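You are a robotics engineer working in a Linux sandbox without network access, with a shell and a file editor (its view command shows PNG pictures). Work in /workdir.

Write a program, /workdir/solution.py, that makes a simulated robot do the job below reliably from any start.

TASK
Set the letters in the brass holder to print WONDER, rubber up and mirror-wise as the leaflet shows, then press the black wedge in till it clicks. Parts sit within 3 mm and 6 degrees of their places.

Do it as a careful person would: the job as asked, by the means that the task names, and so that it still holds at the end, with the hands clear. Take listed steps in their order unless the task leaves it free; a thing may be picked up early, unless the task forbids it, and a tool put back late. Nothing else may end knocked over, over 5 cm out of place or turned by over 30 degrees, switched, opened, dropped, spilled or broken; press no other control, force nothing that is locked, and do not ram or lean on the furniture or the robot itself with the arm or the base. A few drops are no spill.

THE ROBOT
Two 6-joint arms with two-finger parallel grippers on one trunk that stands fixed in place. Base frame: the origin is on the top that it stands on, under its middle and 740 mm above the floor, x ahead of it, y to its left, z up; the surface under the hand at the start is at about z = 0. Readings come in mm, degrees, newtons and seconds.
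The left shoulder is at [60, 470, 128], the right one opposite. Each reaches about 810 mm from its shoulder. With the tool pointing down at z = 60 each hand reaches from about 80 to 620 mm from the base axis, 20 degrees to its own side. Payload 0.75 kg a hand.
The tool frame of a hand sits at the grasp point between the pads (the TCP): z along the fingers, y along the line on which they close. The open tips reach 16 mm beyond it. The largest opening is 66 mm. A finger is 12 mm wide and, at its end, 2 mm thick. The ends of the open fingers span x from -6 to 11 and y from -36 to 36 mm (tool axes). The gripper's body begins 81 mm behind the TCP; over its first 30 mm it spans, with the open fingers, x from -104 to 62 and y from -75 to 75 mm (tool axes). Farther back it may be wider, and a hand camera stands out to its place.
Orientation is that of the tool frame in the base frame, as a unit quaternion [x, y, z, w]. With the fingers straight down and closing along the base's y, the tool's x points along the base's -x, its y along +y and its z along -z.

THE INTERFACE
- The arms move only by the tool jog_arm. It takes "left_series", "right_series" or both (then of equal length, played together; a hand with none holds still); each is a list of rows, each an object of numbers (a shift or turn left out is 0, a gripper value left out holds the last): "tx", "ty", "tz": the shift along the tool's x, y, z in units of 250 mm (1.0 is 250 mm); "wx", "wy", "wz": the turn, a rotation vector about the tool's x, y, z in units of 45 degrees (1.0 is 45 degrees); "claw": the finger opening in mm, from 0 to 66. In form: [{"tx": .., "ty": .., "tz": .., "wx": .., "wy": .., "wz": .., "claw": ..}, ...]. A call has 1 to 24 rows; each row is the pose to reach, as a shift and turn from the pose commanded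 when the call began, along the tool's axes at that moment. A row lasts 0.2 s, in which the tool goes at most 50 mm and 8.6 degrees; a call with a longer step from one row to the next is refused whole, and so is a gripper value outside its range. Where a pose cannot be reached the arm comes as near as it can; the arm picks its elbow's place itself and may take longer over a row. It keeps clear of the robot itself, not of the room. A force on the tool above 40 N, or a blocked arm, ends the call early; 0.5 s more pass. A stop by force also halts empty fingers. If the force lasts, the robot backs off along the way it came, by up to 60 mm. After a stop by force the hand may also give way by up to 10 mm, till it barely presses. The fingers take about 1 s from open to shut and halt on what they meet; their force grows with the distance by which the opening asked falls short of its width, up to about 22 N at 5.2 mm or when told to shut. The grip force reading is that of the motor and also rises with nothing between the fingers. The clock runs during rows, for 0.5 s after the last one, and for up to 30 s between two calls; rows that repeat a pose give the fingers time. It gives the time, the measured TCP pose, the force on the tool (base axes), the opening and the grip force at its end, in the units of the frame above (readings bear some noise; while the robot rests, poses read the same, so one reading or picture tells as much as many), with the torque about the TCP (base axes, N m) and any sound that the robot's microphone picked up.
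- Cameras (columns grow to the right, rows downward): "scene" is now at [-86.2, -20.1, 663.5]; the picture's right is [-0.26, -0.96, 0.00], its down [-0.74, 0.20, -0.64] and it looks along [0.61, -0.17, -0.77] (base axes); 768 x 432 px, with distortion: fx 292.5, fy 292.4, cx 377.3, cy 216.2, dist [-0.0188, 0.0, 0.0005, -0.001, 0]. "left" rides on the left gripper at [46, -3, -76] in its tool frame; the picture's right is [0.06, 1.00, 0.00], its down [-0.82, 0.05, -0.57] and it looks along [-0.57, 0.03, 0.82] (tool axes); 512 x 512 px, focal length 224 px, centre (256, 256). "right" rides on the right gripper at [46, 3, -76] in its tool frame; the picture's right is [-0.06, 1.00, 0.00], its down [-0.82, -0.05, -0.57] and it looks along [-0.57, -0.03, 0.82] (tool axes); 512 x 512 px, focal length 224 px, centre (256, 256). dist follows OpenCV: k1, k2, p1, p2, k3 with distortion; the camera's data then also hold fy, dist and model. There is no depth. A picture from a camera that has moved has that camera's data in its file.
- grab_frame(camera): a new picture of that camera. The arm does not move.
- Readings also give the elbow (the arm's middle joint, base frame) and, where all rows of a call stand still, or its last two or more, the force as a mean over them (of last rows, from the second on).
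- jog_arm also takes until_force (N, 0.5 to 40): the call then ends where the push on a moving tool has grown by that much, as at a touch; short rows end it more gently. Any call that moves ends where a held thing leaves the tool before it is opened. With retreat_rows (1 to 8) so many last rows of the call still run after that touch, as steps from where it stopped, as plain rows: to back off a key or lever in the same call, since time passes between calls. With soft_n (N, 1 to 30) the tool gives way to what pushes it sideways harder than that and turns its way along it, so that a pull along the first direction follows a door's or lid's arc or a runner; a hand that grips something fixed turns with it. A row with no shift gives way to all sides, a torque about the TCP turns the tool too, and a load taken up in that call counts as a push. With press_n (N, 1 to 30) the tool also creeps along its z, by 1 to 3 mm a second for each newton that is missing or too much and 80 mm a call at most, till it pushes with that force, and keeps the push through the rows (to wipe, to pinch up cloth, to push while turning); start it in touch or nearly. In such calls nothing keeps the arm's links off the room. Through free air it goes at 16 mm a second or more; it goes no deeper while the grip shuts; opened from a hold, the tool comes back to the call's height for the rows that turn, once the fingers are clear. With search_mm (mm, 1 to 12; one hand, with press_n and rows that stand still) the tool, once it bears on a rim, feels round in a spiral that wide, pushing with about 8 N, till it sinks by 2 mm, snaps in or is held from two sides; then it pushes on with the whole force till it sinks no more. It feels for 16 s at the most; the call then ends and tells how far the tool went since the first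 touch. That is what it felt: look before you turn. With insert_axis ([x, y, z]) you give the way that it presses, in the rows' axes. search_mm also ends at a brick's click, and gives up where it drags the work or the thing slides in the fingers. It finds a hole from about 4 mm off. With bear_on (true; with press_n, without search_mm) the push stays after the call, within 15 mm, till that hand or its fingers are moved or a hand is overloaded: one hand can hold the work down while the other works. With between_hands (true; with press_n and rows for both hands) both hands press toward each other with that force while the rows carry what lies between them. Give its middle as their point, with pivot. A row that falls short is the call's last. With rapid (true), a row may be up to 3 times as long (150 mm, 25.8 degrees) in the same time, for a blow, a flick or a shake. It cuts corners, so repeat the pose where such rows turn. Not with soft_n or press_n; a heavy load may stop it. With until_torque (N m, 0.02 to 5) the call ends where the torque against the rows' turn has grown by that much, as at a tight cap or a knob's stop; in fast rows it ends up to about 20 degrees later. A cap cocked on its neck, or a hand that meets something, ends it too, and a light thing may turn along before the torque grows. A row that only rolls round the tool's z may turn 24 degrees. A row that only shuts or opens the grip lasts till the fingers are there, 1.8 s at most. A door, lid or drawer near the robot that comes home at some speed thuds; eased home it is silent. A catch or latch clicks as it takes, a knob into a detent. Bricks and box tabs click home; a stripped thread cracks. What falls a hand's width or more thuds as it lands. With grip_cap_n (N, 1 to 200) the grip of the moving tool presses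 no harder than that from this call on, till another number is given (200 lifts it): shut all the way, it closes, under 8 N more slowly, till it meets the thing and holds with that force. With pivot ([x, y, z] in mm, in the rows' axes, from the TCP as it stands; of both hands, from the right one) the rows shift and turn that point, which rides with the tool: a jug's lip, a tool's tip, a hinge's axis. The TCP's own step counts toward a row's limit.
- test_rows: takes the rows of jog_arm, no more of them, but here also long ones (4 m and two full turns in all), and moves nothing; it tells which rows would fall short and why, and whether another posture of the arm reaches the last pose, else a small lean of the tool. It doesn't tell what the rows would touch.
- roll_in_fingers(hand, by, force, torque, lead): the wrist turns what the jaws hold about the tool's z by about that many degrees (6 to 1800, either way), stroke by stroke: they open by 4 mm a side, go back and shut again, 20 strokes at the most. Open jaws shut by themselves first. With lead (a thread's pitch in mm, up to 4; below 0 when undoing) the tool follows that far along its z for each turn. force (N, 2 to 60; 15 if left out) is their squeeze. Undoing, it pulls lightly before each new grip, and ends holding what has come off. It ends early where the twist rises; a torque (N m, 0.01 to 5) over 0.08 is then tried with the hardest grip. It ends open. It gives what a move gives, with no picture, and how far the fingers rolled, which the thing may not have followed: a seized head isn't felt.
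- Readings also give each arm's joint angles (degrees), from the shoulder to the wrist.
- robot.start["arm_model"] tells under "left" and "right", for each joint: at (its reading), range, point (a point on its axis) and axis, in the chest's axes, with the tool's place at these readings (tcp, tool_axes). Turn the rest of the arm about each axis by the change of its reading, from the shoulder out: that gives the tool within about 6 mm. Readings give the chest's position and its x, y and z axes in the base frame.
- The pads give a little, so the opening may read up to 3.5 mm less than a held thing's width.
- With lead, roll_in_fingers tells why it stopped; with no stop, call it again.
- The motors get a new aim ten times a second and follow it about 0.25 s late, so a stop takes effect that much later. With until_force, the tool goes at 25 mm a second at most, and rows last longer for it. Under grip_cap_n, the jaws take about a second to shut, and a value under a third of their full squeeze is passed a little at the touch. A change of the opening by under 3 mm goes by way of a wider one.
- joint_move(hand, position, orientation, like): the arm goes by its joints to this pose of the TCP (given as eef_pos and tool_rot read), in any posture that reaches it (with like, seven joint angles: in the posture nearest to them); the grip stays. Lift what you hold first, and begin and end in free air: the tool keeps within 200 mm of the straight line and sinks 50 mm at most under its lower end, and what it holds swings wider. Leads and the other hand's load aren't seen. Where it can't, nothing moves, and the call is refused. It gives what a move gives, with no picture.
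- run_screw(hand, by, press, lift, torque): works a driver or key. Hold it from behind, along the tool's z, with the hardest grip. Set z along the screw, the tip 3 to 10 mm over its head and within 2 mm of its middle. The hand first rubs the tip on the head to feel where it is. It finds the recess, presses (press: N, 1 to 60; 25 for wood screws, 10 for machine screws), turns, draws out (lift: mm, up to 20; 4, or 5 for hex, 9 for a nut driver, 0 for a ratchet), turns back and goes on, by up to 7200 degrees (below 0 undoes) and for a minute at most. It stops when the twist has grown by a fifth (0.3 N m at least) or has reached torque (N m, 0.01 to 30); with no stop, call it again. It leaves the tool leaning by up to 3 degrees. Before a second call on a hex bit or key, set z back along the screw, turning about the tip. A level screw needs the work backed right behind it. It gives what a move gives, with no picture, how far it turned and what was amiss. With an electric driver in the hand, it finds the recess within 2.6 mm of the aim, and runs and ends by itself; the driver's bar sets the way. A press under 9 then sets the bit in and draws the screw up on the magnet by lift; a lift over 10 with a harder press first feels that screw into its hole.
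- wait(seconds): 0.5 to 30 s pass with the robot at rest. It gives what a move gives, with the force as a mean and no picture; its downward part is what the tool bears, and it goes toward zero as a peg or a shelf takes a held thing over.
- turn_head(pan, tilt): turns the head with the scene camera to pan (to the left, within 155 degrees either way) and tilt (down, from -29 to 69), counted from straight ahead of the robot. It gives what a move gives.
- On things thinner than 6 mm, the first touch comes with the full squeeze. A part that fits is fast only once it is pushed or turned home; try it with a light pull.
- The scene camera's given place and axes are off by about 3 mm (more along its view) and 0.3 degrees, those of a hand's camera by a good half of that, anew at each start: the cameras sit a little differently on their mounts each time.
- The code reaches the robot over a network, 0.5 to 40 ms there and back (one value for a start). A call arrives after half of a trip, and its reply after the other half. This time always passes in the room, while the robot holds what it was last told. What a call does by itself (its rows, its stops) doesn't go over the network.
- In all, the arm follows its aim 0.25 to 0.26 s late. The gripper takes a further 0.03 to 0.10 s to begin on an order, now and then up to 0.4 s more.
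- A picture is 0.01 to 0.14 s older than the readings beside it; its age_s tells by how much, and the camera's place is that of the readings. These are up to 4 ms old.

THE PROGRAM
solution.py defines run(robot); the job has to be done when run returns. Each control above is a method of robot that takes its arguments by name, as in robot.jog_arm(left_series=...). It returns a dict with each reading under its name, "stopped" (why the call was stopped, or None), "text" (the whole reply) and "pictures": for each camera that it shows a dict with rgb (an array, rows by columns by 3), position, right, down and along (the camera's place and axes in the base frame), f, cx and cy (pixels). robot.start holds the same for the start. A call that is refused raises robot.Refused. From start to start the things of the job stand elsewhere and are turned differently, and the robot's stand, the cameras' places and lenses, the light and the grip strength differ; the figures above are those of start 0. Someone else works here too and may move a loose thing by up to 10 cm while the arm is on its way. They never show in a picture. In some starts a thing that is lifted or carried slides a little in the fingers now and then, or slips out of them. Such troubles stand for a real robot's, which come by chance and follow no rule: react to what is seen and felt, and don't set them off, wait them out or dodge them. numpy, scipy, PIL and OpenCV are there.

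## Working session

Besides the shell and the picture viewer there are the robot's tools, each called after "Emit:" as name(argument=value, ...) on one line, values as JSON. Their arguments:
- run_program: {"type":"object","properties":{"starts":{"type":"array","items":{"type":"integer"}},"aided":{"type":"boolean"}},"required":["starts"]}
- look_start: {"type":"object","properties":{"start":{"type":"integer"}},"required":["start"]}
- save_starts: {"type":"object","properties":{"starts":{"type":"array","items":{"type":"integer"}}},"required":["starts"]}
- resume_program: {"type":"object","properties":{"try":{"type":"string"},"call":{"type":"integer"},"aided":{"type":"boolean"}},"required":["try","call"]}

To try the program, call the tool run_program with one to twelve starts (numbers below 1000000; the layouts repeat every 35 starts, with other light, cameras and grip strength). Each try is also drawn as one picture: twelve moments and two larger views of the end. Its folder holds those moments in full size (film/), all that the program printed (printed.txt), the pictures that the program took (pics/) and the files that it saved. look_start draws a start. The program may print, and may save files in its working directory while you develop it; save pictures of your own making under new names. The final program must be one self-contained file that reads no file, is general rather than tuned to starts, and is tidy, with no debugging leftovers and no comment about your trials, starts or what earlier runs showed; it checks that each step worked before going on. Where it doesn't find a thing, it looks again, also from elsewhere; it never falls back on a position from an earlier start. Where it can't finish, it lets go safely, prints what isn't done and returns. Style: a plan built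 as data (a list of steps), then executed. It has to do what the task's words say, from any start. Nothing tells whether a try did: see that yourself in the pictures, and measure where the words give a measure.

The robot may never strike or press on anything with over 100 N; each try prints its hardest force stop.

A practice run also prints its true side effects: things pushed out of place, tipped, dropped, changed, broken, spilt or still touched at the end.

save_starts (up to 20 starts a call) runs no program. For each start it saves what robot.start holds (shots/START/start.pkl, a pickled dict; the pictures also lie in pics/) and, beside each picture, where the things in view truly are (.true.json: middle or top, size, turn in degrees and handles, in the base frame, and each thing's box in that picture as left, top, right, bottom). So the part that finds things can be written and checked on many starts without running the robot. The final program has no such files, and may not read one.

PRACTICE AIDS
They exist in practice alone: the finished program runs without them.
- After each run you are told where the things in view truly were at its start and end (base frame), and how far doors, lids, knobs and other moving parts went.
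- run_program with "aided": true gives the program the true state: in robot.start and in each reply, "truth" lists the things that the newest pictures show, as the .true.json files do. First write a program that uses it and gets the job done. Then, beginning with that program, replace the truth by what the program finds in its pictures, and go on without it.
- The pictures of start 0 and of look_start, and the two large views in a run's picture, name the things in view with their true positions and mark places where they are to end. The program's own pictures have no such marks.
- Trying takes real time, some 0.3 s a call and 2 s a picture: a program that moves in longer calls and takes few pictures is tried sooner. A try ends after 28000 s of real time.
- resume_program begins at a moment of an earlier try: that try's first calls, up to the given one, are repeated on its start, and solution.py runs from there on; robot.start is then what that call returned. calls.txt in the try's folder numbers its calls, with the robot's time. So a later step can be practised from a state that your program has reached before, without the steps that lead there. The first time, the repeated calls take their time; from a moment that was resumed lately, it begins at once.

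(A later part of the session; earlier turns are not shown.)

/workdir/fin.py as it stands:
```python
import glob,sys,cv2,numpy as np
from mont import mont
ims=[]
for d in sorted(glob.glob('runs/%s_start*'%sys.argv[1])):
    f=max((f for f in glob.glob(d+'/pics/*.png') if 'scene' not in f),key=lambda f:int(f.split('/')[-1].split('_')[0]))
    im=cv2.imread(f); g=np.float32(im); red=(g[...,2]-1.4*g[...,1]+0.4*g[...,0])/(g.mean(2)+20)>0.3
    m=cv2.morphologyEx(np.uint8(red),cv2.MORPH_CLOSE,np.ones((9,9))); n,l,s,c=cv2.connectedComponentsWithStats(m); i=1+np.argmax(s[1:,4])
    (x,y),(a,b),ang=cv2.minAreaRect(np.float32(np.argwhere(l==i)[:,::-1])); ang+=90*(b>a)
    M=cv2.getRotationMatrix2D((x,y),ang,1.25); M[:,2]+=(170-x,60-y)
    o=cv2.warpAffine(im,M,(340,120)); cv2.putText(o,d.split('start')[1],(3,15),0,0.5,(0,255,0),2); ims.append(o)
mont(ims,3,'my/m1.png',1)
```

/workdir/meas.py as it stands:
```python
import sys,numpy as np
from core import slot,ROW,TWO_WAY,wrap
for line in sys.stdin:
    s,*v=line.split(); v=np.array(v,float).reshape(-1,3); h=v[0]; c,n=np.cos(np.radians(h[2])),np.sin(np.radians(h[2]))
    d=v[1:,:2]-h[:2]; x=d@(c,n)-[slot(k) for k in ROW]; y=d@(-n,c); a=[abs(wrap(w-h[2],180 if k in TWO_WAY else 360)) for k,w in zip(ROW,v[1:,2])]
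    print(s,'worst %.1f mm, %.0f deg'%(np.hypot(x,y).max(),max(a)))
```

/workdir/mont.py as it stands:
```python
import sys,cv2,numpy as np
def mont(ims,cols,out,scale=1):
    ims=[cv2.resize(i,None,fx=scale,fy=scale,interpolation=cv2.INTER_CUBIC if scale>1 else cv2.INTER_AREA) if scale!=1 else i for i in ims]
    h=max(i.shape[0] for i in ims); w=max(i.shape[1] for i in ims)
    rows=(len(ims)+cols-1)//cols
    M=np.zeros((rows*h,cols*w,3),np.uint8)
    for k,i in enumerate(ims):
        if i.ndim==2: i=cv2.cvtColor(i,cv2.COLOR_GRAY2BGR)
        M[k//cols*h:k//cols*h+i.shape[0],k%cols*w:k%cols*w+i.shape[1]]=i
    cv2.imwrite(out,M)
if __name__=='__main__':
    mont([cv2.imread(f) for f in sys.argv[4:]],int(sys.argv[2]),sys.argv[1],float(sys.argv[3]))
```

```bash
cd /workdir && cp solution.py my/solution_run065.py && python3 meas.py <<'EOF'
324 180 -325 47 140 -368 47 150 -357 47 162 -345 47 175 -331 -133 189 -316 47 206 -298 47 220 -282 47
325 197 -296 -56 164 -247 -56 173 -260 -55 182 -274 -56 193 -289 124 205 -306 -56 218 -326 -56 231 -345 -56
326 295 -161 76 281 -218 76 284 -203 76 288 -187 76 292 -168 -104 298 -149 76 304 -125 76 309 -103 -104
327 369 -85 -10 311 -75 -10 326 -77 -10 343 -80 -10 361 -84 -10 381 -87 170 405 -91 -10 427 -95 170
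328 336 10 79 324 -47 79 327 -32 79 331 -16 79 335 3 -101 339 23 79 343 47 79 347 69 -101
329 252 -298 1 193 -299 1 209 -299 1 225 -298 1 244 -298 1 265 -298 -179 289 -297 1 311 -297 1
330 263 127 -28 211 154 -28 225 146 -28 240 139 -28 256 130 152 275 120 -28 297 109 -28 316 99 152
331 242 -265 0 183 -265 0 199 -265 0 216 -265 0 234 -265 0 255 -265 0 279 -264 0 301 -264 0
332 281 -120 1 223 -121 1 238 -120 1 255 -120 1 274 -120 -179 294 -120 -179 318 -119 1 341 -119 -179
333 223 -318 49 185 -362 49 195 -350 49 206 -337 49 218 -324 49 232 -308 49 248 -290 49 262 -273 49
334 402 -328 81 393 -386 81 396 -370 81 398 -354 81 401 -336 -99 404 -315 81 408 -290 81 412 -270 -99
335 400 -228 116 426 -280 116 419 -266 116 411 -251 116 403 -234 116 395 -216 116 384 -194 116 374 -174 116
EOF
python3 fin.py 065
```

```text
324 worst 0.8 mm, 0 deg
325 worst 1.2 mm, 1 deg
326 worst 1.2 mm, 0 deg
327 worst 0.8 mm, 0 deg
328 worst 1.4 mm, 0 deg
329 worst 0.6 mm, 0 deg
330 worst 1.3 mm, 0 deg
331 worst 1.0 mm, 0 deg
332 worst 1.3 mm, 0 deg
333 worst 1.2 mm, 0 deg
334 worst 1.3 mm, 0 deg
335 worst 1.3 mm, 0 deg
```

View /workdir/my/m1.png

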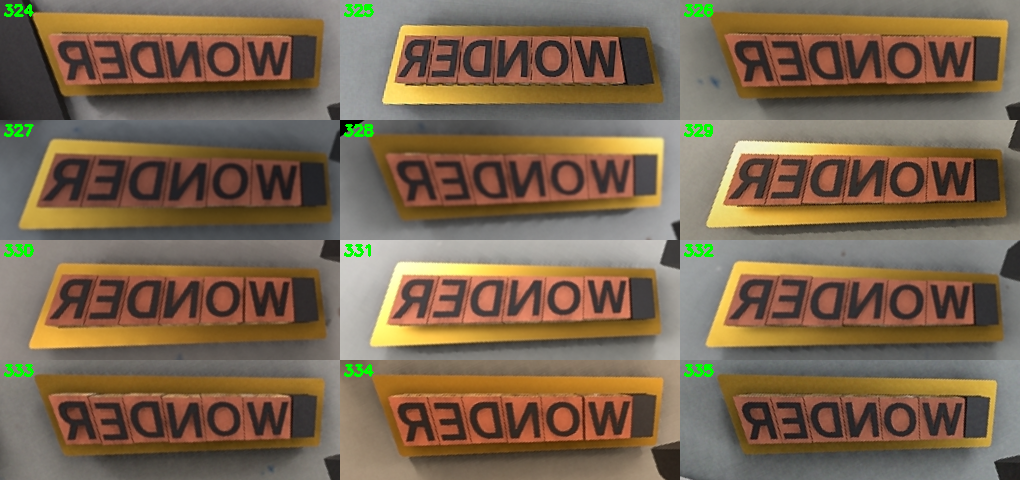

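```bash
cd /workdir && cmp solution.py my/solution_run065.py && echo same && wc -l solution.py && cat meas.py && cat fin.py
```

```text
same
1973 solution.py
import sys,numpy as np
from core import slot,ROW,TWO_WAY,wrap
for line in sys.stdin:
    s,*v=line.split(); v=np.array(v,float).reshape(-1,3); h=v[0]; c,n=np.cos(np.radians(h[2])),np.sin(np.radians(h[2]))
    d=v[1:,:2]-h[:2]; x=d@(c,n)-[slot(k) for k in ROW]; y=d@(-n,c); a=[abs(wrap(w-h[2],180 if k in TWO_WAY else 360)) for k,w in zip(ROW,v[1:,2])]
    print(s,'worst %.1f mm, %.0f deg'%(np.hypot(x,y).max(),max(a)))
import glob,sys,cv2,numpy as np
from mont import mont
ims=[]
for d in sorted(glob.glob('runs/%s_start*'%sys.argv[1])):
    f=max((f for f in glob.glob(d+'/pics/*.png') if 'scene' not in f),key=lambda f:int(f.split('/')[-1].split('_')[0]))
    im=cv2.imread(f); g=np.float32(im); red=(g[...,2]-1.4*g[...,1]+0.4*g[...,0])/(g.mean(2)+20)>0.3
    m=cv2.morphologyEx(np.uint8(red),cv2.MORPH_CLOSE,np.ones((9,9))); n,l,s,c=cv2.connectedComponentsWithStats(m); i=1+np.argmax(s[1:,4])
    (x,y),(a,b),ang=cv2.minAreaRect(np.float32(np.argwhere(l==i)[:,::-1])); ang+=90*(b>a)
    M=cv2.getRotationMatrix2D((x,y),ang,1.25); M[:,2]+=(170-x,60-y)
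    o=cv2.warpAffine(im,M,(340,120)); cv2.putText(o,d.split('start')[1],(3,15),0,0.5,(0,255,0),2); ims.append(o)
mont(ims,3,'my/m1.png',1)
```

Emit:
run_program(starts=[336,337,338,339,340,341,342,343,344,345,346,347])

```text
start 336: the program ran to its end; ended at 664 s after 386 calls; force stops 0; side effects: none; picture: runs/066_start336/film.png
truly, at the start (base frame, mm): brass letter holder middle [462.0, -23.0, 12.0], turned 95.0 degrees; letter r stamp middle [264.0, -278.0, 16.0], turned -94.0 degrees; letter e stamp middle [490.0, -301.0, 16.0], turned -116.0 degrees; letter d stamp middle [398.0, 39.0, 16.0], turned -89.0 degrees; letter n stamp middle [152.0, -208.0, 16.0], turned -143.0 degrees; letter o stamp middle [345.0, -501.0, 16.0], turned -31.0 degrees; letter w stamp middle [438.0, -175.0, 16.0], turned -113.0 degrees; locking wedge middle [96.0, -47.0, 14.0], turned 91.0 degrees; letter a stamp middle [268.0, -20.0, 16.0], turned -90.0 degrees; letter s stamp middle [338.0, -410.0, 16.0], turned -90.0 degrees; brass finial middle [413.0, 220.0, 15.0], turned -90.0 degrees; brass finial middle [413.0, 270.0, 15.0], turned -90.0 degrees; leaflet middle [622.0, -185.0, 133.0], turned -89.0 degrees; plum paint tub middle [678.0, -495.0, 23.0], turned -105.0 degrees; shrine roof middle [298.0, 320.0, 22.0], turned -90.0 degrees; shrine column middle [423.0, 335.0, 69.0], turned -90.0 degrees
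truly, at the end (base frame, mm): brass letter holder middle [460.0, -26.0, 12.0], turned 94.0 degrees; letter r stamp middle [465.0, -84.0, 27.0], turned 94.0 degrees; letter e stamp middle [464.0, -68.0, 27.0], turned 94.0 degrees; letter d stamp middle [462.0, -52.0, 27.0], turned 94.0 degrees; letter n stamp middle [461.0, -33.0, 27.0], turned 94.0 degrees; letter o stamp middle [459.0, -13.0, 27.0], turned -86.0 degrees; letter w stamp middle [457.0, 12.0, 27.0], turned 94.0 degrees; locking wedge middle [455.0, 34.0, 25.0], turned -86.0 degrees; shrine column middle [423.0, 395.0, 69.0], turned -90.0 degrees; shrine column middle [423.0, 335.0, 69.0], turned -90.0 degrees; letter s stamp middle [338.0, -410.0, 16.0], turned -90.0 degrees; column stand middle [423.0, 365.0, 10.0], turned -90.0 degrees; shrine plinth middle [318.0, 545.0, 10.0], turned -90.0 degrees; leaflet middle [627.0, 545.0, 133.0], turned -90.0 degrees; shrine roof middle [298.0, 320.0, 22.0], turned -90.0 degrees; brass finial middle [413.0, 270.0, 15.0], turned -90.0 degrees
Trying to set the O: stopped in row 17 (right hand): the held thing left the tool; the commanded pose is now the measured one.
Trying to set the O: stopped in row 9 (right hand): the held thing left the tool; the commanded pose is now the measured one.
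Trying to set the O: stopped in row 11 (right hand): the held thing left the tool; the commanded pose is now the measured one.
Trying to set the O: stopped in row 15 (right hand): the held thing left the tool; the commanded pose is now the measured one.
Trying to set the O: stopped in row 9 (right hand): the held thing left the tool; the commanded pose is now the measured one.
WONDER is set and the wedge has clicked.

start 337: the program ran to its end; ended at 304 s after 213 calls; force stops 0; side effects: none; picture: runs/066_start337/film.png
truly, at the start (base frame, mm): brass letter holder middle [327.0, -219.0, 12.0], turned -131.0 degrees; letter r stamp middle [385.0, -371.0, 16.0], turned -71.0 degrees; letter e stamp middle [268.0, 22.0, 16.0], turned -124.0 degrees; letter d stamp middle [454.0, -76.0, 16.0], turned -147.0 degrees; letter n stamp middle [423.0, -245.0, 16.0], turned 122.0 degrees; letter o stamp middle [268.0, -567.0, 16.0], turned 58.0 degrees; letter w stamp middle [179.0, -139.0, 16.0], turned 156.0 degrees; locking wedge middle [450.0, -318.0, 14.0], turned 127.0 degrees; letter a stamp middle [268.0, -70.0, 16.0], turned -90.0 degrees; letter s stamp middle [338.0, -460.0, 16.0], turned -90.0 degrees; brass finial middle [413.0, 170.0, 15.0], turned -90.0 degrees; brass finial middle [413.0, 220.0, 15.0], turned -90.0 degrees; shrine roof middle [298.0, 270.0, 22.0], turned -90.0 degrees; shrine column middle [423.0, 285.0, 69.0], turned -90.0 degrees; leaflet middle [589.0, -205.0, 133.0], turned -91.0 degrees; shrine column middle [423.0, 345.0, 69.0], turned -90.0 degrees
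truly, at the end (base frame, mm): brass letter holder middle [327.0, -219.0, 12.0], turned -131.0 degrees; letter r stamp middle [365.0, -174.0, 27.0], turned -131.0 degrees; letter e stamp middle [355.0, -186.0, 27.0], turned -131.0 degrees; letter d stamp middle [344.0, -199.0, 27.0], turned -131.0 degrees; letter n stamp middle [332.0, -213.0, 27.0], turned -131.0 degrees; letter o stamp middle [318.0, -228.0, 27.0], turned 49.0 degrees; letter w stamp middle [302.0, -247.0, 27.0], turned -131.0 degrees; locking wedge middle [288.0, -263.0, 25.0], turned 49.0 degrees; shrine column middle [423.0, 345.0, 69.0], turned -90.0 degrees; letter s stamp middle [338.0, -460.0, 16.0], turned -90.0 degrees; shrine plinth middle [318.0, 495.0, 10.0], turned -90.0 degrees; shrine column middle [423.0, 285.0, 69.0], turned -90.0 degrees; leaflet middle [627.0, 495.0, 133.0], turned -90.0 degrees; column stand middle [423.0, 315.0, 10.0], turned -90.0 degrees; shrine roof middle [298.0, 270.0, 22.0], turned -90.0 degrees; brass finial middle [413.0, 220.0, 15.0], turned -90.0 degrees
WONDER is set and the wedge has clicked.

start 338: the program ran to its end; ended at 446 s after 352 calls; force stops 0; side effects: none; picture: runs/066_start338/film.png
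truly, at the start (base frame, mm): brass letter holder middle [233.0, 89.0, 12.0], turned -44.0 degrees; letter r stamp middle [370.0, -195.0, 16.0], turned 79.0 degrees; letter e stamp middle [375.0, 14.0, 16.0], turned 122.0 degrees; letter d stamp middle [344.0, 99.0, 16.0], turned 33.0 degrees; letter n stamp middle [216.0, -463.0, 16.0], turned 67.0 degrees; letter o stamp middle [329.0, -327.0, 16.0], turned 143.0 degrees; letter w stamp middle [453.0, -63.0, 16.0], turned 71.0 degrees; locking wedge middle [328.0, -210.0, 14.0], turned 51.0 degrees; letter a stamp middle [268.0, -20.0, 16.0], turned -90.0 degrees; brass finial middle [413.0, 220.0, 15.0], turned -90.0 degrees; letter s stamp middle [338.0, -410.0, 16.0], turned -90.0 degrees; brass finial middle [413.0, 270.0, 15.0], turned -90.0 degrees; shrine column middle [423.0, 335.0, 69.0], turned -90.0 degrees; shrine roof middle [298.0, 320.0, 22.0], turned -90.0 degrees; leaflet middle [616.0, -183.0, 133.0], turned -92.0 degrees; shrine column middle [423.0, 395.0, 69.0], turned -90.0 degrees
truly, at the end (base frame, mm): brass letter holder middle [232.0, 89.0, 12.0], turned -44.0 degrees; letter r stamp middle [190.0, 129.0, 27.0], turned -44.0 degrees; letter e stamp middle [201.0, 119.0, 27.0], turned -43.0 degrees; letter d stamp middle [213.0, 107.0, 27.0], turned -43.0 degrees; letter n stamp middle [227.0, 95.0, 27.0], turned -43.0 degrees; letter o stamp middle [242.0, 80.0, 27.0], turned 136.0 degrees; letter w stamp middle [261.0, 63.0, 27.0], turned -44.0 degrees; locking wedge middle [275.0, 48.0, 25.0], turned -44.0 degrees; shrine column middle [423.0, 395.0, 69.0], turned -90.0 degrees; shrine column middle [423.0, 335.0, 69.0], turned -90.0 degrees; letter s stamp middle [338.0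, -410.0, 16.0], turned -90.0 degrees; shrine plinth middle [318.0, 545.0, 10.0], turned -90.0 degrees; column stand middle [423.0, 365.0, 10.0], turned -90.0 degrees; leaflet middle [626.0, 545.0, 133.0], turned -90.0 degrees; shrine roof middle [298.0, 320.0, 22.0], turned -90.0 degrees; brass finial middle [413.0, 270.0, 15.0], turned -90.0 degrees
Trying to set the N: the N is not where it was.
WONDER is set and the wedge has clicked.

start 339: the program ran to its end; ended at 296 s after 206 calls; force stops 0; side effects: none; picture: runs/066_start339/film.png
truly, at the start (base frame, mm): brass letter holder middle [362.0, -172.0, 12.0], turned -90.0 degrees; letter r stamp middle [318.0, -301.0, 16.0], turned 162.0 degrees; letter e stamp middle [239.0, -119.0, 16.0], turned 40.0 degrees; letter d stamp middle [334.0, 10.0, 16.0], turned 80.0 degrees; letter n stamp middle [421.0, -294.0, 16.0], turned -26.0 degrees; letter o stamp middle [325.0, -356.0, 16.0], turned 13.0 degrees; letter w stamp middle [235.0, -185.0, 16.0], turned 108.0 degrees; locking wedge middle [307.0, -170.0, 14.0], turned -32.0 degrees; shrine column middle [373.0, 345.0, 69.0], turned -90.0 degrees; leaflet middle [577.0, 495.0, 133.0], turned -90.0 degrees; letter s stamp middle [288.0, -460.0, 16.0], turned -90.0 degrees; shrine column middle [373.0, 285.0, 69.0], turned -90.0 degrees; shrine plinth middle [268.0, 495.0, 10.0], turned -90.0 degrees; column stand middle [373.0, 315.0, 10.0], turned -90.0 degrees; leaflet middle [573.0, -259.0, 133.0], turned -93.0 degrees; brass finial middle [363.0, 220.0, 15.0], turned -90.0 degrees
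truly, at the end (base frame, mm): brass letter holder middle [362.0, -172.0, 12.0], turned -90.0 degrees; letter r stamp middle [362.0, -114.0, 27.0], turned -90.0 degrees; letter e stamp middle [362.0, -129.0, 27.0], turned -90.0 degrees; letter d stamp middle [362.0, -146.0, 27.0], turned -90.0 degrees; letter n stamp middle [362.0, -165.0, 27.0], turned 90.0 degrees; letter o stamp middle [362.0, -185.0, 27.0], turned -90.0 degrees; letter w stamp middle [362.0, -209.0, 27.0], turned -90.0 degrees; locking wedge middle [362.0, -232.0, 25.0], turned 90.0 degrees; shrine column middle [373.0, 345.0, 69.0], turned -90.0 degrees; letter s stamp middle [288.0, -460.0, 16.0], turned -90.0 degrees; leaflet middle [577.0, 495.0, 133.0], turned -90.0 degrees; shrine column middle [373.0, 285.0, 69.0], turned -90.0 degrees; shrine plinth middle [268.0, 495.0, 10.0], turned -90.0 degrees; column stand middle [373.0, 315.0, 10.0], turned -90.0 degrees; leaflet middle [573.0, -259.0, 133.0], turned -93.0 degrees; plum paint tub middle [628.0, -545.0, 23.0], turned -105.0 degrees
WONDER is set and the wedge has clicked.

start 340: the program ran to its end; ended at 331 s after 307 calls; force stops 0; side effects: none; picture: runs/066_start340/film.png
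truly, at the start (base frame, mm): brass letter holder middle [377.0, -199.0, 12.0], turned -160.0 degrees; letter r stamp middle [410.0, -482.0, 16.0], turned 171.0 degrees; letter e stamp middle [152.0, -240.0, 16.0], turned 43.0 degrees; letter d stamp middle [197.0, -63.0, 16.0], turned 163.0 degrees; letter n stamp middle [392.0, -296.0, 16.0], turned -131.0 degrees; letter o stamp middle [259.0, -219.0, 16.0], turned 20.0 degrees; letter w stamp middle [234.0, 91.0, 16.0], turned 140.0 degrees; locking wedge middle [221.0, -439.0, 14.0], turned 151.0 degrees; shrine column middle [423.0, 395.0, 69.0], turned -90.0 degrees; shrine column middle [423.0, 335.0, 69.0], turned -90.0 degrees; shrine plinth middle [318.0, 545.0, 10.0], turned -90.0 degrees; column stand middle [423.0, 365.0, 10.0], turned -90.0 degrees; leaflet middle [627.0, 545.0, 133.0], turned -90.0 degrees; shrine roof middle [298.0, 320.0, 22.0], turned -90.0 degrees; brass finial middle [413.0, 270.0, 15.0], turned -90.0 degrees; brass finial middle [413.0, 220.0, 15.0], turned -90.0 degrees
truly, at the end (base frame, mm): brass letter holder middle [378.0, -198.0, 12.0], turned -160.0 degrees; letter r stamp middle [433.0, -178.0, 27.0], turned -160.0 degrees; letter e stamp middle [418.0, -183.0, 27.0], turned -160.0 degrees; letter d stamp middle [403.0, -189.0, 27.0], turned -160.0 degrees; letter n stamp middle [385.0, -195.0, 27.0], turned 20.0 degrees; letter o stamp middle [366.0, -202.0, 27.0], turned -160.0 degrees; letter w stamp middle [343.0, -211.0, 27.0], turned -160.0 degrees; locking wedge middle [322.0, -218.0, 25.0], turned 20.0 degrees; shrine column middle [423.0, 395.0, 69.0], turned -90.0 degrees; shrine column middle [423.0, 335.0, 69.0], turned -90.0 degrees; shrine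 plinth middle [318.0, 545.0, 10.0], turned -90.0 degrees; column stand middle [423.0, 365.0, 10.0], turned -90.0 degrees; letter s stamp middle [338.0, -410.0, 16.0], turned -90.0 degrees; leaflet middle [627.0, 545.0, 133.0], turned -90.0 degrees; shrine roof middle [298.0, 320.0, 22.0], turned -90.0 degrees; brass finial middle [413.0, 270.0, 15.0], turned -90.0 degrees
WONDER is set and the wedge has clicked.

start 341: the program ran to its end; ended at 350 s after 229 calls; force stops 0; side effects: none; picture: runs/066_start341/film.png
truly, at the start (base frame, mm): brass letter holder middle [415.0, -166.0, 12.0], turned 2.0 degrees; letter r stamp middle [464.0, -244.0, 16.0], turned 65.0 degrees; letter e stamp middle [173.0, 62.0, 16.0], turned -83.0 degrees; letter d stamp middle [367.0, -95.0, 16.0], turned 74.0 degrees; letter n stamp middle [269.0, -69.0, 16.0], turned -172.0 degrees; letter o stamp middle [204.0, -66.0, 16.0], turned 117.0 degrees; letter w stamp middle [320.0, -231.0, 16.0], turned -180.0 degrees; locking wedge middle [233.0, -233.0, 14.0], turned -52.0 degrees; letter a stamp middle [268.0, -20.0, 16.0], turned -90.0 degrees; letter s stamp middle [338.0, -410.0, 16.0], turned -90.0 degrees; brass finial middle [413.0, 220.0, 15.0], turned -90.0 degrees; brass finial middle [413.0, 270.0, 15.0], turned -90.0 degrees; leaflet middle [615.0, -229.0, 133.0], turned -91.0 degrees; shrine column middle [423.0, 335.0, 69.0], turned -90.0 degrees; shrine roof middle [298.0, 320.0, 22.0], turned -90.0 degrees; shrine column middle [423.0, 395.0, 69.0], turned -90.0 degrees
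truly, at the end (base frame, mm): brass letter holder middle [415.0, -167.0, 12.0], turned 2.0 degrees; letter r stamp middle [356.0, -169.0, 27.0], turned 2.0 degrees; letter e stamp middle [372.0, -168.0, 27.0], turned 2.0 degrees; letter d stamp middle [388.0, -167.0, 27.0], turned 2.0 degrees; letter n stamp middle [407.0, -167.0, 27.0], turned -178.0 degrees; letter o stamp middle [427.0, -166.0, 27.0], turned 2.0 degrees; letter w stamp middle [452.0, -165.0, 27.0], turned 2.0 degrees; locking wedge middle [474.0, -165.0, 25.0], turned -178.0 degrees; shrine column middle [423.0, 395.0, 69.0], turned -90.0 degrees; shrine column middle [423.0, 335.0, 69.0], turned -90.0 degrees; letter s stamp middle [338.0, -410.0, 16.0], turned -90.0 degrees; shrine plinth middle [318.0, 545.0, 10.0], turned -90.0 degrees; column stand middle [423.0, 365.0, 10.0], turned -90.0 degrees; leaflet middle [627.0, 545.0, 133.0], turned -90.0 degrees; shrine roof middle [298.0, 320.0, 22.0], turned -90.0 degrees; brass finial middle [413.0, 270.0, 15.0], turned -90.0 degrees
WONDER is set and the wedge has clicked.

start 342: the program ran to its end; ended at 356 s after 313 calls; force stops 0; side effects: none; picture: runs/066_start342/film.png
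truly, at the start (base frame, mm): brass letter holder middle [420.0, -405.0, 12.0], turned -120.0 degrees; letter r stamp middle [367.0, -299.0, 16.0], turned -12.0 degrees; letter e stamp middle [248.0, -153.0, 16.0], turned -12.0 degrees; letter d stamp middle [323.0, -259.0, 16.0], turned 117.0 degrees; letter n stamp middle [218.0, -360.0, 16.0], turned 5.0 degrees; letter o stamp middle [271.0, -84.0, 16.0], turned 119.0 degrees; letter w stamp middle [265.0, 44.0, 16.0], turned -47.0 degrees; locking wedge middle [209.0, -486.0, 14.0], turned -69.0 degrees; letter a stamp middle [268.0, -20.0, 16.0], turned -90.0 degrees; letter s stamp middle [338.0, -410.0, 16.0], turned -90.0 degrees; brass finial middle [413.0, 220.0, 15.0], turned -90.0 degrees; brass finial middle [413.0, 270.0, 15.0], turned -90.0 degrees; leaflet middle [606.0, -181.0, 133.0], turned -90.0 degrees; shrine roof middle [298.0, 320.0, 22.0], turned -90.0 degrees; shrine column middle [423.0, 335.0, 69.0], turned -90.0 degrees; column stand middle [423.0, 365.0, 10.0], turned -90.0 degrees
truly, at the end (base frame, mm): brass letter holder middle [420.0, -405.0, 12.0], turned -120.0 degrees; letter r stamp middle [449.0, -355.0, 27.0], turned -120.0 degrees; letter e stamp middle [442.0, -368.0, 27.0], turned -120.0 degrees; letter d stamp middle [433.0, -383.0, 27.0], turned -120.0 degrees; letter n stamp middle [424.0, -399.0, 27.0], turned -120.0 degrees; letter o stamp middle [414.0, -417.0, 27.0], turned -120.0 degrees; letter w stamp middle [402.0, -438.0, 27.0], turned -120.0 degrees; locking wedge middle [391.0, -457.0, 25.0], turned 60.0 degrees; shrine column middle [423.0, 395.0, 69.0], turned -90.0 degrees; shrine column middle [423.0, 335.0, 69.0], turned -90.0 degrees; letter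 s stamp middle [338.0, -410.0, 16.0], turned -90.0 degrees; column stand middle [423.0, 365.0, 10.0], turned -90.0 degrees; shrine plinth middle [318.0, 545.0, 10.0], turned -90.0 degrees; leaflet middle [626.0, 545.0, 133.0], turned -90.0 degrees; shrine roof middle [298.0, 320.0, 22.0], turned -90.0 degrees; brass finial middle [413.0, 270.0, 15.0], turned -90.0 degrees
Trying to press the wedge in till it clicks: stopped in row 13 (right hand): the held thing left the tool; the commanded pose is now the measured one.
WONDER is set and the wedge has clicked.

start 343: the program ran to its end; ended at 354 s after 326 calls; force stops 0; side effects: none; picture: runs/066_start343/film.png
truly, at the start (base frame, mm): brass letter holder middle [256.0, -251.0, 12.0], turned 92.0 degrees; letter r stamp middle [180.0, -507.0, 16.0], turned -127.0 degrees; letter e stamp middle [247.0, 42.0, 16.0], turned -160.0 degrees; letter d stamp middle [176.0, -122.0, 16.0], turned 19.0 degrees; letter n stamp middle [67.0, -270.0, 16.0], turned -79.0 degrees; letter o stamp middle [370.0, -316.0, 16.0], turned -14.0 degrees; letter w stamp middle [119.0, -218.0, 16.0], turned 51.0 degrees; locking wedge middle [331.0, -197.0, 14.0], turned -165.0 degrees; letter a stamp middle [168.0, -70.0, 16.0], turned -90.0 degrees; letter s stamp middle [238.0, -460.0, 16.0], turned -90.0 degrees; brass finial middle [313.0, 170.0, 15.0], turned -90.0 degrees; plum paint tub middle [578.0, -545.0, 23.0], turned -105.0 degrees; brass finial middle [313.0, 220.0, 15.0], turned -90.0 degrees; leaflet middle [512.0, -205.0, 133.0], turned -89.0 degrees; shrine column middle [323.0, 285.0, 69.0], turned -90.0 degrees; moss paint tub middle [578.0, 55.0, 23.0], turned -90.0 degrees
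truly, at the end (base frame, mm): brass letter holder middle [256.0, -252.0, 12.0], turned 92.0 degrees; letter r stamp middle [258.0, -310.0, 27.0], turned 92.0 degrees; letter e stamp middle [257.0, -295.0, 27.0], turned 92.0 degrees; letter d stamp middle [257.0, -278.0, 27.0], turned 92.0 degrees; letter n stamp middle [256.0, -259.0, 27.0], turned -88.0 degrees; letter o stamp middle [256.0, -239.0, 27.0], turned -88.0 degrees; letter w stamp middle [255.0, -214.0, 27.0], turned 91.0 degrees; locking wedge middle [255.0, -192.0, 25.0], turned 91.0 degrees; leaflet middle [527.0, 495.0, 133.0], turned -90.0 degrees; shrine column middle [323.0, 345.0, 69.0], turned -90.0 degrees; shrine column middle [323.0, 285.0, 69.0], turned -90.0 degrees; letter s stamp middle [238.0, -460.0, 16.0], turned -90.0 degrees; column stand middle [323.0, 315.0, 10.0], turned -90.0 degrees; shrine plinth middle [218.0, 495.0, 10.0], turned -90.0 degrees; plum paint tub middle [578.0, -545.0, 23.0], turned -105.0 degrees; leaflet middle [512.0, -205.0, 133.0], turned -89.0 degrees
WONDER is set and the wedge has clicked.

start 344: the program ran to its end; ended at 636 s after 360 calls; force stops 0; side effects: none; picture: runs/066_start344/film.png
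truly, at the start (base frame, mm): brass letter holder middle [429.0, 42.0, 12.0], turned -170.0 degrees; letter r stamp middle [377.0, -221.0, 16.0], turned -131.0 degrees; letter e stamp middle [442.0, -213.0, 16.0], turned -67.0 degrees; letter d stamp middle [174.0, 5.0, 16.0], turned -126.0 degrees; letter n stamp middle [291.0, -207.0, 16.0], turned 0.0 degrees; letter o stamp middle [176.0, -142.0, 16.0], turned -9.0 degrees; letter w stamp middle [299.0, -109.0, 16.0], turned -36.0 degrees; locking wedge middle [364.0, -284.0, 14.0], turned -15.0 degrees; letter a stamp middle [268.0, -20.0, 16.0], turned -90.0 degrees; brass finial middle [413.0, 220.0, 15.0], turned -90.0 degrees; brass finial middle [413.0, 270.0, 15.0], turned -90.0 degrees; shrine column middle [423.0, 335.0, 69.0], turned -90.0 degrees; leaflet middle [621.0, -169.0, 133.0], turned -90.0 degrees; shrine roof middle [298.0, 320.0, 22.0], turned -90.0 degrees; letter s stamp middle [338.0, -410.0, 16.0], turned -90.0 degrees; moss paint tub middle [678.0, 105.0, 23.0], turned -90.0 degrees
truly, at the end (base frame, mm): brass letter holder middle [430.0, 43.0, 12.0], turned -170.0 degrees; letter r stamp middle [487.0, 53.0, 27.0], turned -169.0 degrees; letter e stamp middle [472.0, 51.0, 27.0], turned -169.0 degrees; letter d stamp middle [456.0, 47.0, 27.0], turned -169.0 degrees; letter n stamp middle [437.0, 44.0, 27.0], turned -169.0 degrees; letter o stamp middle [417.0, 40.0, 27.0], turned -169.0 degrees; letter w stamp middle [393.0, 36.0, 27.0], turned -169.0 degrees; locking wedge middle [371.0, 32.0, 25.0], turned 11.0 degrees; shrine column middle [423.0, 395.0, 69.0], turned -90.0 degrees; shrine column middle [423.0, 335.0, 69.0], turned -90.0 degrees; letter s stamp middle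 [338.0, -410.0, 16.0], turned -90.0 degrees; shrine plinth middle [318.0, 545.0, 10.0], turned -90.0 degrees; column stand middle [423.0, 365.0, 10.0], turned -90.0 degrees; leaflet middle [626.0, 545.0, 133.0], turned -90.0 degrees; shrine roof middle [298.0, 320.0, 22.0], turned -90.0 degrees; brass finial middle [413.0, 270.0, 15.0], turned -90.0 degrees
Trying to set the O: the O is not in its place.
Trying to set the W: stopped in row 16 (right hand): the held thing left the tool; the commanded pose is now the measured one.
WONDER is set and the wedge has clicked.

start 345: the program ran to its end; ended at 413 s after 286 calls; force stops 0; side effects: none; picture: runs/066_start345/film.png
truly, at the start (base frame, mm): brass letter holder middle [284.0, -306.0, 12.0], turned -2.0 degrees; letter r stamp middle [235.0, -175.0, 16.0], turned 180.0 degrees; letter e stamp middle [392.0, 87.0, 16.0], turned 75.0 degrees; letter d stamp middle [268.0, 82.0, 16.0], turned 15.0 degrees; letter n stamp middle [309.0, -45.0, 16.0], turned 111.0 degrees; letter o stamp middle [208.0, -361.0, 16.0], turned -165.0 degrees; letter w stamp middle [322.0, -160.0, 16.0], turned 143.0 degrees; locking wedge middle [273.0, -107.0, 14.0], turned 156.0 degrees; shrine column middle [423.0, 395.0, 69.0], turned -90.0 degrees; shrine column middle [423.0, 335.0, 69.0], turned -90.0 degrees; letter s stamp middle [338.0, -410.0, 16.0], turned -90.0 degrees; shrine plinth middle [318.0, 545.0, 10.0], turned -90.0 degrees; column stand middle [423.0, 365.0, 10.0], turned -90.0 degrees; leaflet middle [627.0, 545.0, 133.0], turned -90.0 degrees; shrine roof middle [298.0, 320.0, 22.0], turned -90.0 degrees; brass finial middle [413.0, 270.0, 15.0], turned -90.0 degrees
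truly, at the end (base frame, mm): brass letter holder middle [284.0, -306.0, 12.0], turned -2.0 degrees; letter r stamp middle [225.0, -304.0, 27.0], turned -2.0 degrees; letter e stamp middle [241.0, -305.0, 27.0], turned -2.0 degrees; letter d stamp middle [257.0, -305.0, 27.0], turned -2.0 degrees; letter n stamp middle [276.0, -305.0, 27.0], turned -2.0 degrees; letter o stamp middle [297.0, -306.0, 27.0], turned 178.0 degrees; letter w stamp middle [321.0, -307.0, 27.0], turned -2.0 degrees; locking wedge middle [343.0, -308.0, 25.0], turned 178.0 degrees; shrine column middle [423.0, 395.0, 69.0], turned -90.0 degrees; shrine column middle [423.0, 335.0, 69.0], turned -90.0 degrees; letter s stamp middle [338.0, -410.0, 16.0], turned -90.0 degrees; column stand middle [423.0, 365.0, 10.0], turned -90.0 degrees; shrine plinth middle [318.0, 545.0, 10.0], turned -90.0 degrees; leaflet middle [627.0, 545.0, 133.0], turned -90.0 degrees; shrine roof middle [298.0, 320.0, 22.0], turned -90.0 degrees; brass finial middle [413.0, 270.0, 15.0], turned -90.0 degrees
WONDER is set and the wedge has clicked.

start 346: the program ran to its end; ended at 385 s after 312 calls; force stops 0; side effects: none; picture: runs/066_start346/film.png
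truly, at the start (base frame, mm): brass letter holder middle [88.0, -231.0, 12.0], turned -128.0 degrees; letter r stamp middle [344.0, -112.0, 16.0], turned -125.0 degrees; letter e stamp middle [138.0, -119.0, 16.0], turned -51.0 degrees; letter d stamp middle [205.0, -238.0, 16.0], turned 123.0 degrees; letter n stamp middle [280.0, -346.0, 16.0], turned 64.0 degrees; letter o stamp middle [363.0, -288.0, 16.0], turned 5.0 degrees; letter w stamp middle [372.0, -60.0, 16.0], turned 67.0 degrees; locking wedge middle [70.0, -354.0, 14.0], turned 115.0 degrees; shrine column middle [323.0, 395.0, 69.0], turned -90.0 degrees; leaflet middle [527.0, 545.0, 133.0], turned -90.0 degrees; shrine column middle [323.0, 335.0, 69.0], turned -90.0 degrees; column stand middle [323.0, 365.0, 10.0], turned -90.0 degrees; letter s stamp middle [238.0, -410.0, 16.0], turned -90.0 degrees; plum paint tub middle [578.0, -495.0, 23.0], turned -105.0 degrees; shrine plinth middle [218.0, 545.0, 10.0], turned -90.0 degrees; brass finial middle [313.0, 270.0, 15.0], turned -90.0 degrees
truly, at the end (base frame, mm): brass letter holder middle [88.0, -231.0, 12.0], turned -128.0 degrees; letter r stamp middle [124.0, -184.0, 27.0], turned -128.0 degrees; letter e stamp middle [114.0, -197.0, 27.0], turned -128.0 degrees; letter d stamp middle [104.0, -210.0, 27.0], turned -128.0 degrees; letter n stamp middle [93.0, -225.0, 27.0], turned 52.0 degrees; letter o stamp middle [80.0, -241.0, 27.0], turned 52.0 degrees; letter w stamp middle [65.0, -260.0, 27.0], turned -128.0 degrees; locking wedge middle [52.0, -278.0, 25.0], turned 52.0 degrees; shrine column middle [323.0, 395.0, 69.0], turned -90.0 degrees; leaflet middle [527.0, 545.0, 133.0], turned -90.0 degrees; shrine column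 middle [323.0, 335.0, 69.0], turned -90.0 degrees; column stand middle [323.0, 365.0, 10.0], turned -90.0 degrees; letter s stamp middle [238.0, -410.0, 16.0], turned -90.0 degrees; plum paint tub middle [578.0, -495.0, 23.0], turned -105.0 degrees; shrine plinth middle [218.0, 545.0, 10.0], turned -90.0 degrees; brass finial middle [313.0, 270.0, 15.0], turned -90.0 degrees
WONDER is set and the wedge has clicked.

start 347: the program ran to its end; ended at 312 s after 215 calls; force stops 0; side effects: none; picture: runs/066_start347/film.png
truly, at the start (base frame, mm): brass letter holder middle [301.0, -274.0, 12.0], turned 59.0 degrees; letter r stamp middle [289.0, -397.0, 16.0], turned 57.0 degrees; letter e stamp middle [423.0, 10.0, 16.0], turned -110.0 degrees; letter d stamp middle [420.0, -241.0, 16.0], turned -111.0 degrees; letter n stamp middle [413.0, -351.0, 16.0], turned -166.0 degrees; letter o stamp middle [357.0, -54.0, 16.0], turned -113.0 degrees; letter w stamp middle [190.0, -6.0, 16.0], turned -47.0 degrees; locking wedge middle [140.0, -178.0, 14.0], turned 58.0 degrees; letter a stamp middle [268.0, -20.0, 16.0], turned -90.0 degrees; letter s stamp middle [338.0, -410.0, 16.0], turned -90.0 degrees; brass finial middle [413.0, 220.0, 15.0], turned -90.0 degrees; brass finial middle [413.0, 270.0, 15.0], turned -90.0 degrees; leaflet middle [610.0, -149.0, 133.0], turned -88.0 degrees; shrine roof middle [298.0, 320.0, 22.0], turned -90.0 degrees; shrine column middle [423.0, 335.0, 69.0], turned -90.0 degrees; column stand middle [423.0, 365.0, 10.0], turned -90.0 degrees
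truly, at the end (base frame, mm): brass letter holder middle [301.0, -274.0, 12.0], turned 59.0 degrees; letter r stamp middle [271.0, -324.0, 27.0], turned 59.0 degrees; letter e stamp middle [279.0, -311.0, 27.0], turned 59.0 degrees; letter d stamp middle [288.0, -297.0, 27.0], turned 59.0 degrees; letter n stamp middle [297.0, -281.0, 27.0], turned -121.0 degrees; letter o stamp middle [308.0, -263.0, 27.0], turned -121.0 degrees; letter w stamp middle [320.0, -242.0, 27.0], turned 59.0 degrees; locking wedge middle [332.0, -223.0, 25.0], turned -121.0 degrees; shrine column middle [423.0, 395.0, 69.0], turned -90.0 degrees; shrine column middle [423.0, 335.0, 69.0], turned -90.0 degrees; letter s stamp middle [338.0, -410.0, 16.0], turned -90.0 degrees; shrine plinth middle [318.0, 545.0, 10.0], turned -90.0 degrees; column stand middle [423.0, 365.0, 10.0], turned -90.0 degrees; leaflet middle [626.0, 545.0, 133.0], turned -90.0 degrees; shrine roof middle [298.0, 320.0, 22.0], turned -90.0 degrees; brass finial middle [413.0, 270.0, 15.0], turned -90.0 degrees
WONDER is set and the wedge has clicked.
```

```bash
cd /workdir && python3 meas.py <<'E'
336 460 -26 94 465 -84 94 464 -68 94 462 -52 94 461 -33 94 459 -13 -86 457 12 94 455 34 -86
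337 327 -219 -131 365 -174 -131 355 -186 -131 344 -199 -131 332 -213 -131 318 -228 49 302 -247 -131 288 -263 49
338 232 89 -44 190 129 -44 201 119 -43 213 107 -43 227 95 -43 242 80 136 261 63 -44 275 48 -44
339 362 -172 -90 362 -114 -90 362 -129 -90 362 -146 -90 362 -165 90 362 -185 -90 362 -209 -90 362 -232 90
340 378 -198 -160 433 -178 -160 418 -183 -160 403 -189 -160 385 -195 20 366 -202 -160 343 -211 -160 322 -218 20
341 415 -167 2 356 -169 2 372 -168 2 388 -167 2 407 -167 -178 427 -166 2 452 -165 2 474 -165 -178
342 420 -405 -120 449 -355 -120 442 -368 -120 433 -383 -120 424 -399 -120 414 -417 -120 402 -438 -120 391 -457 60
343 256 -252 92 258 -310 92 257 -295 92 257 -278 92 256 -259 -88 256 -239 -88 255 -214 91 255 -192 91
344 430 43 -170 487 53 -169 472 51 -169 456 47 -169 437 44 -169 417 40 -169 393 36 -169 371 32 11
345 284 -306 -2 225 -304 -2 241 -305 -2 257 -305 -2 276 -305 -2 297 -306 178 321 -307 -2 343 -308 178
346 88 -231 -128 124 -184 -128 114 -197 -128 104 -210 -128 93 -225 52 80 -241 52 65 -260 -128 52 -278 52
347 301 -274 59 271 -324 59 279 -311 59 288 -297 59 297 -281 -121 308 -263 -121 320 -242 59 332 -223 -121
E
python3 fin.py 066; grep -n "TWO_WAY =\|^ROW =" solution.py
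```

```text
336 worst 1.7 mm, 0 deg
337 worst 0.9 mm, 0 deg
338 worst 2.2 mm, 1 deg
339 worst 1.3 mm, 0 deg
340 worst 0.8 mm, 0 deg
341 worst 1.0 mm, 0 deg
342 worst 1.2 mm, 0 deg
343 worst 1.7 mm, 1 deg
344 worst 1.4 mm, 1 deg
345 worst 0.8 mm, 0 deg
346 worst 0.8 mm, 0 deg
347 worst 1.0 mm, 0 deg
18:ROW = ("R", "E", "D", "N", "O", "W", WEDGE)      # from the holder's plain end, as in the leaflet
22:TWO_WAY = ("O", "N", "S", WEDGE)                 # the same after half a turn
```

View /workdir/my/m1.png

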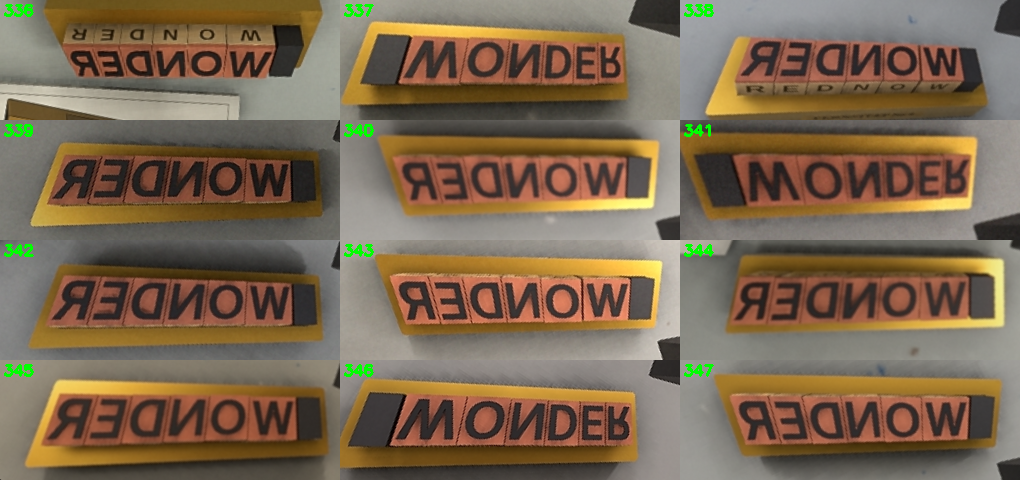

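```bash
cd /workdir && cat runs/066_start336/printed.txt; grep -n -i "left the tool" runs/066_start336/calls.txt | cut -c1-260; ls runs/066_start336/pics | wc -l; sed -n 1,3p runs/066_start336/calls.txt | cut -c1-300
```

```text
Trying to set the O: stopped in row 17 (right hand): the held thing left the tool; the commanded pose is now the measured one.
Trying to set the O: stopped in row 9 (right hand): the held thing left the tool; the commanded pose is now the measured one.
Trying to set the O: stopped in row 11 (right hand): the held thing left the tool; the commanded pose is now the measured one.
Trying to set the O: stopped in row 15 (right hand): the held thing left the tool; the commanded pose is now the measured one.
Trying to set the O: stopped in row 9 (right hand): the held thing left the tool; the commanded pose is now the measured one.
WONDER is set and the wedge has clicked.
182
1 3.0 s jog_arm
2 5.7 s jog_arm
3 6.4 s joint_move
```

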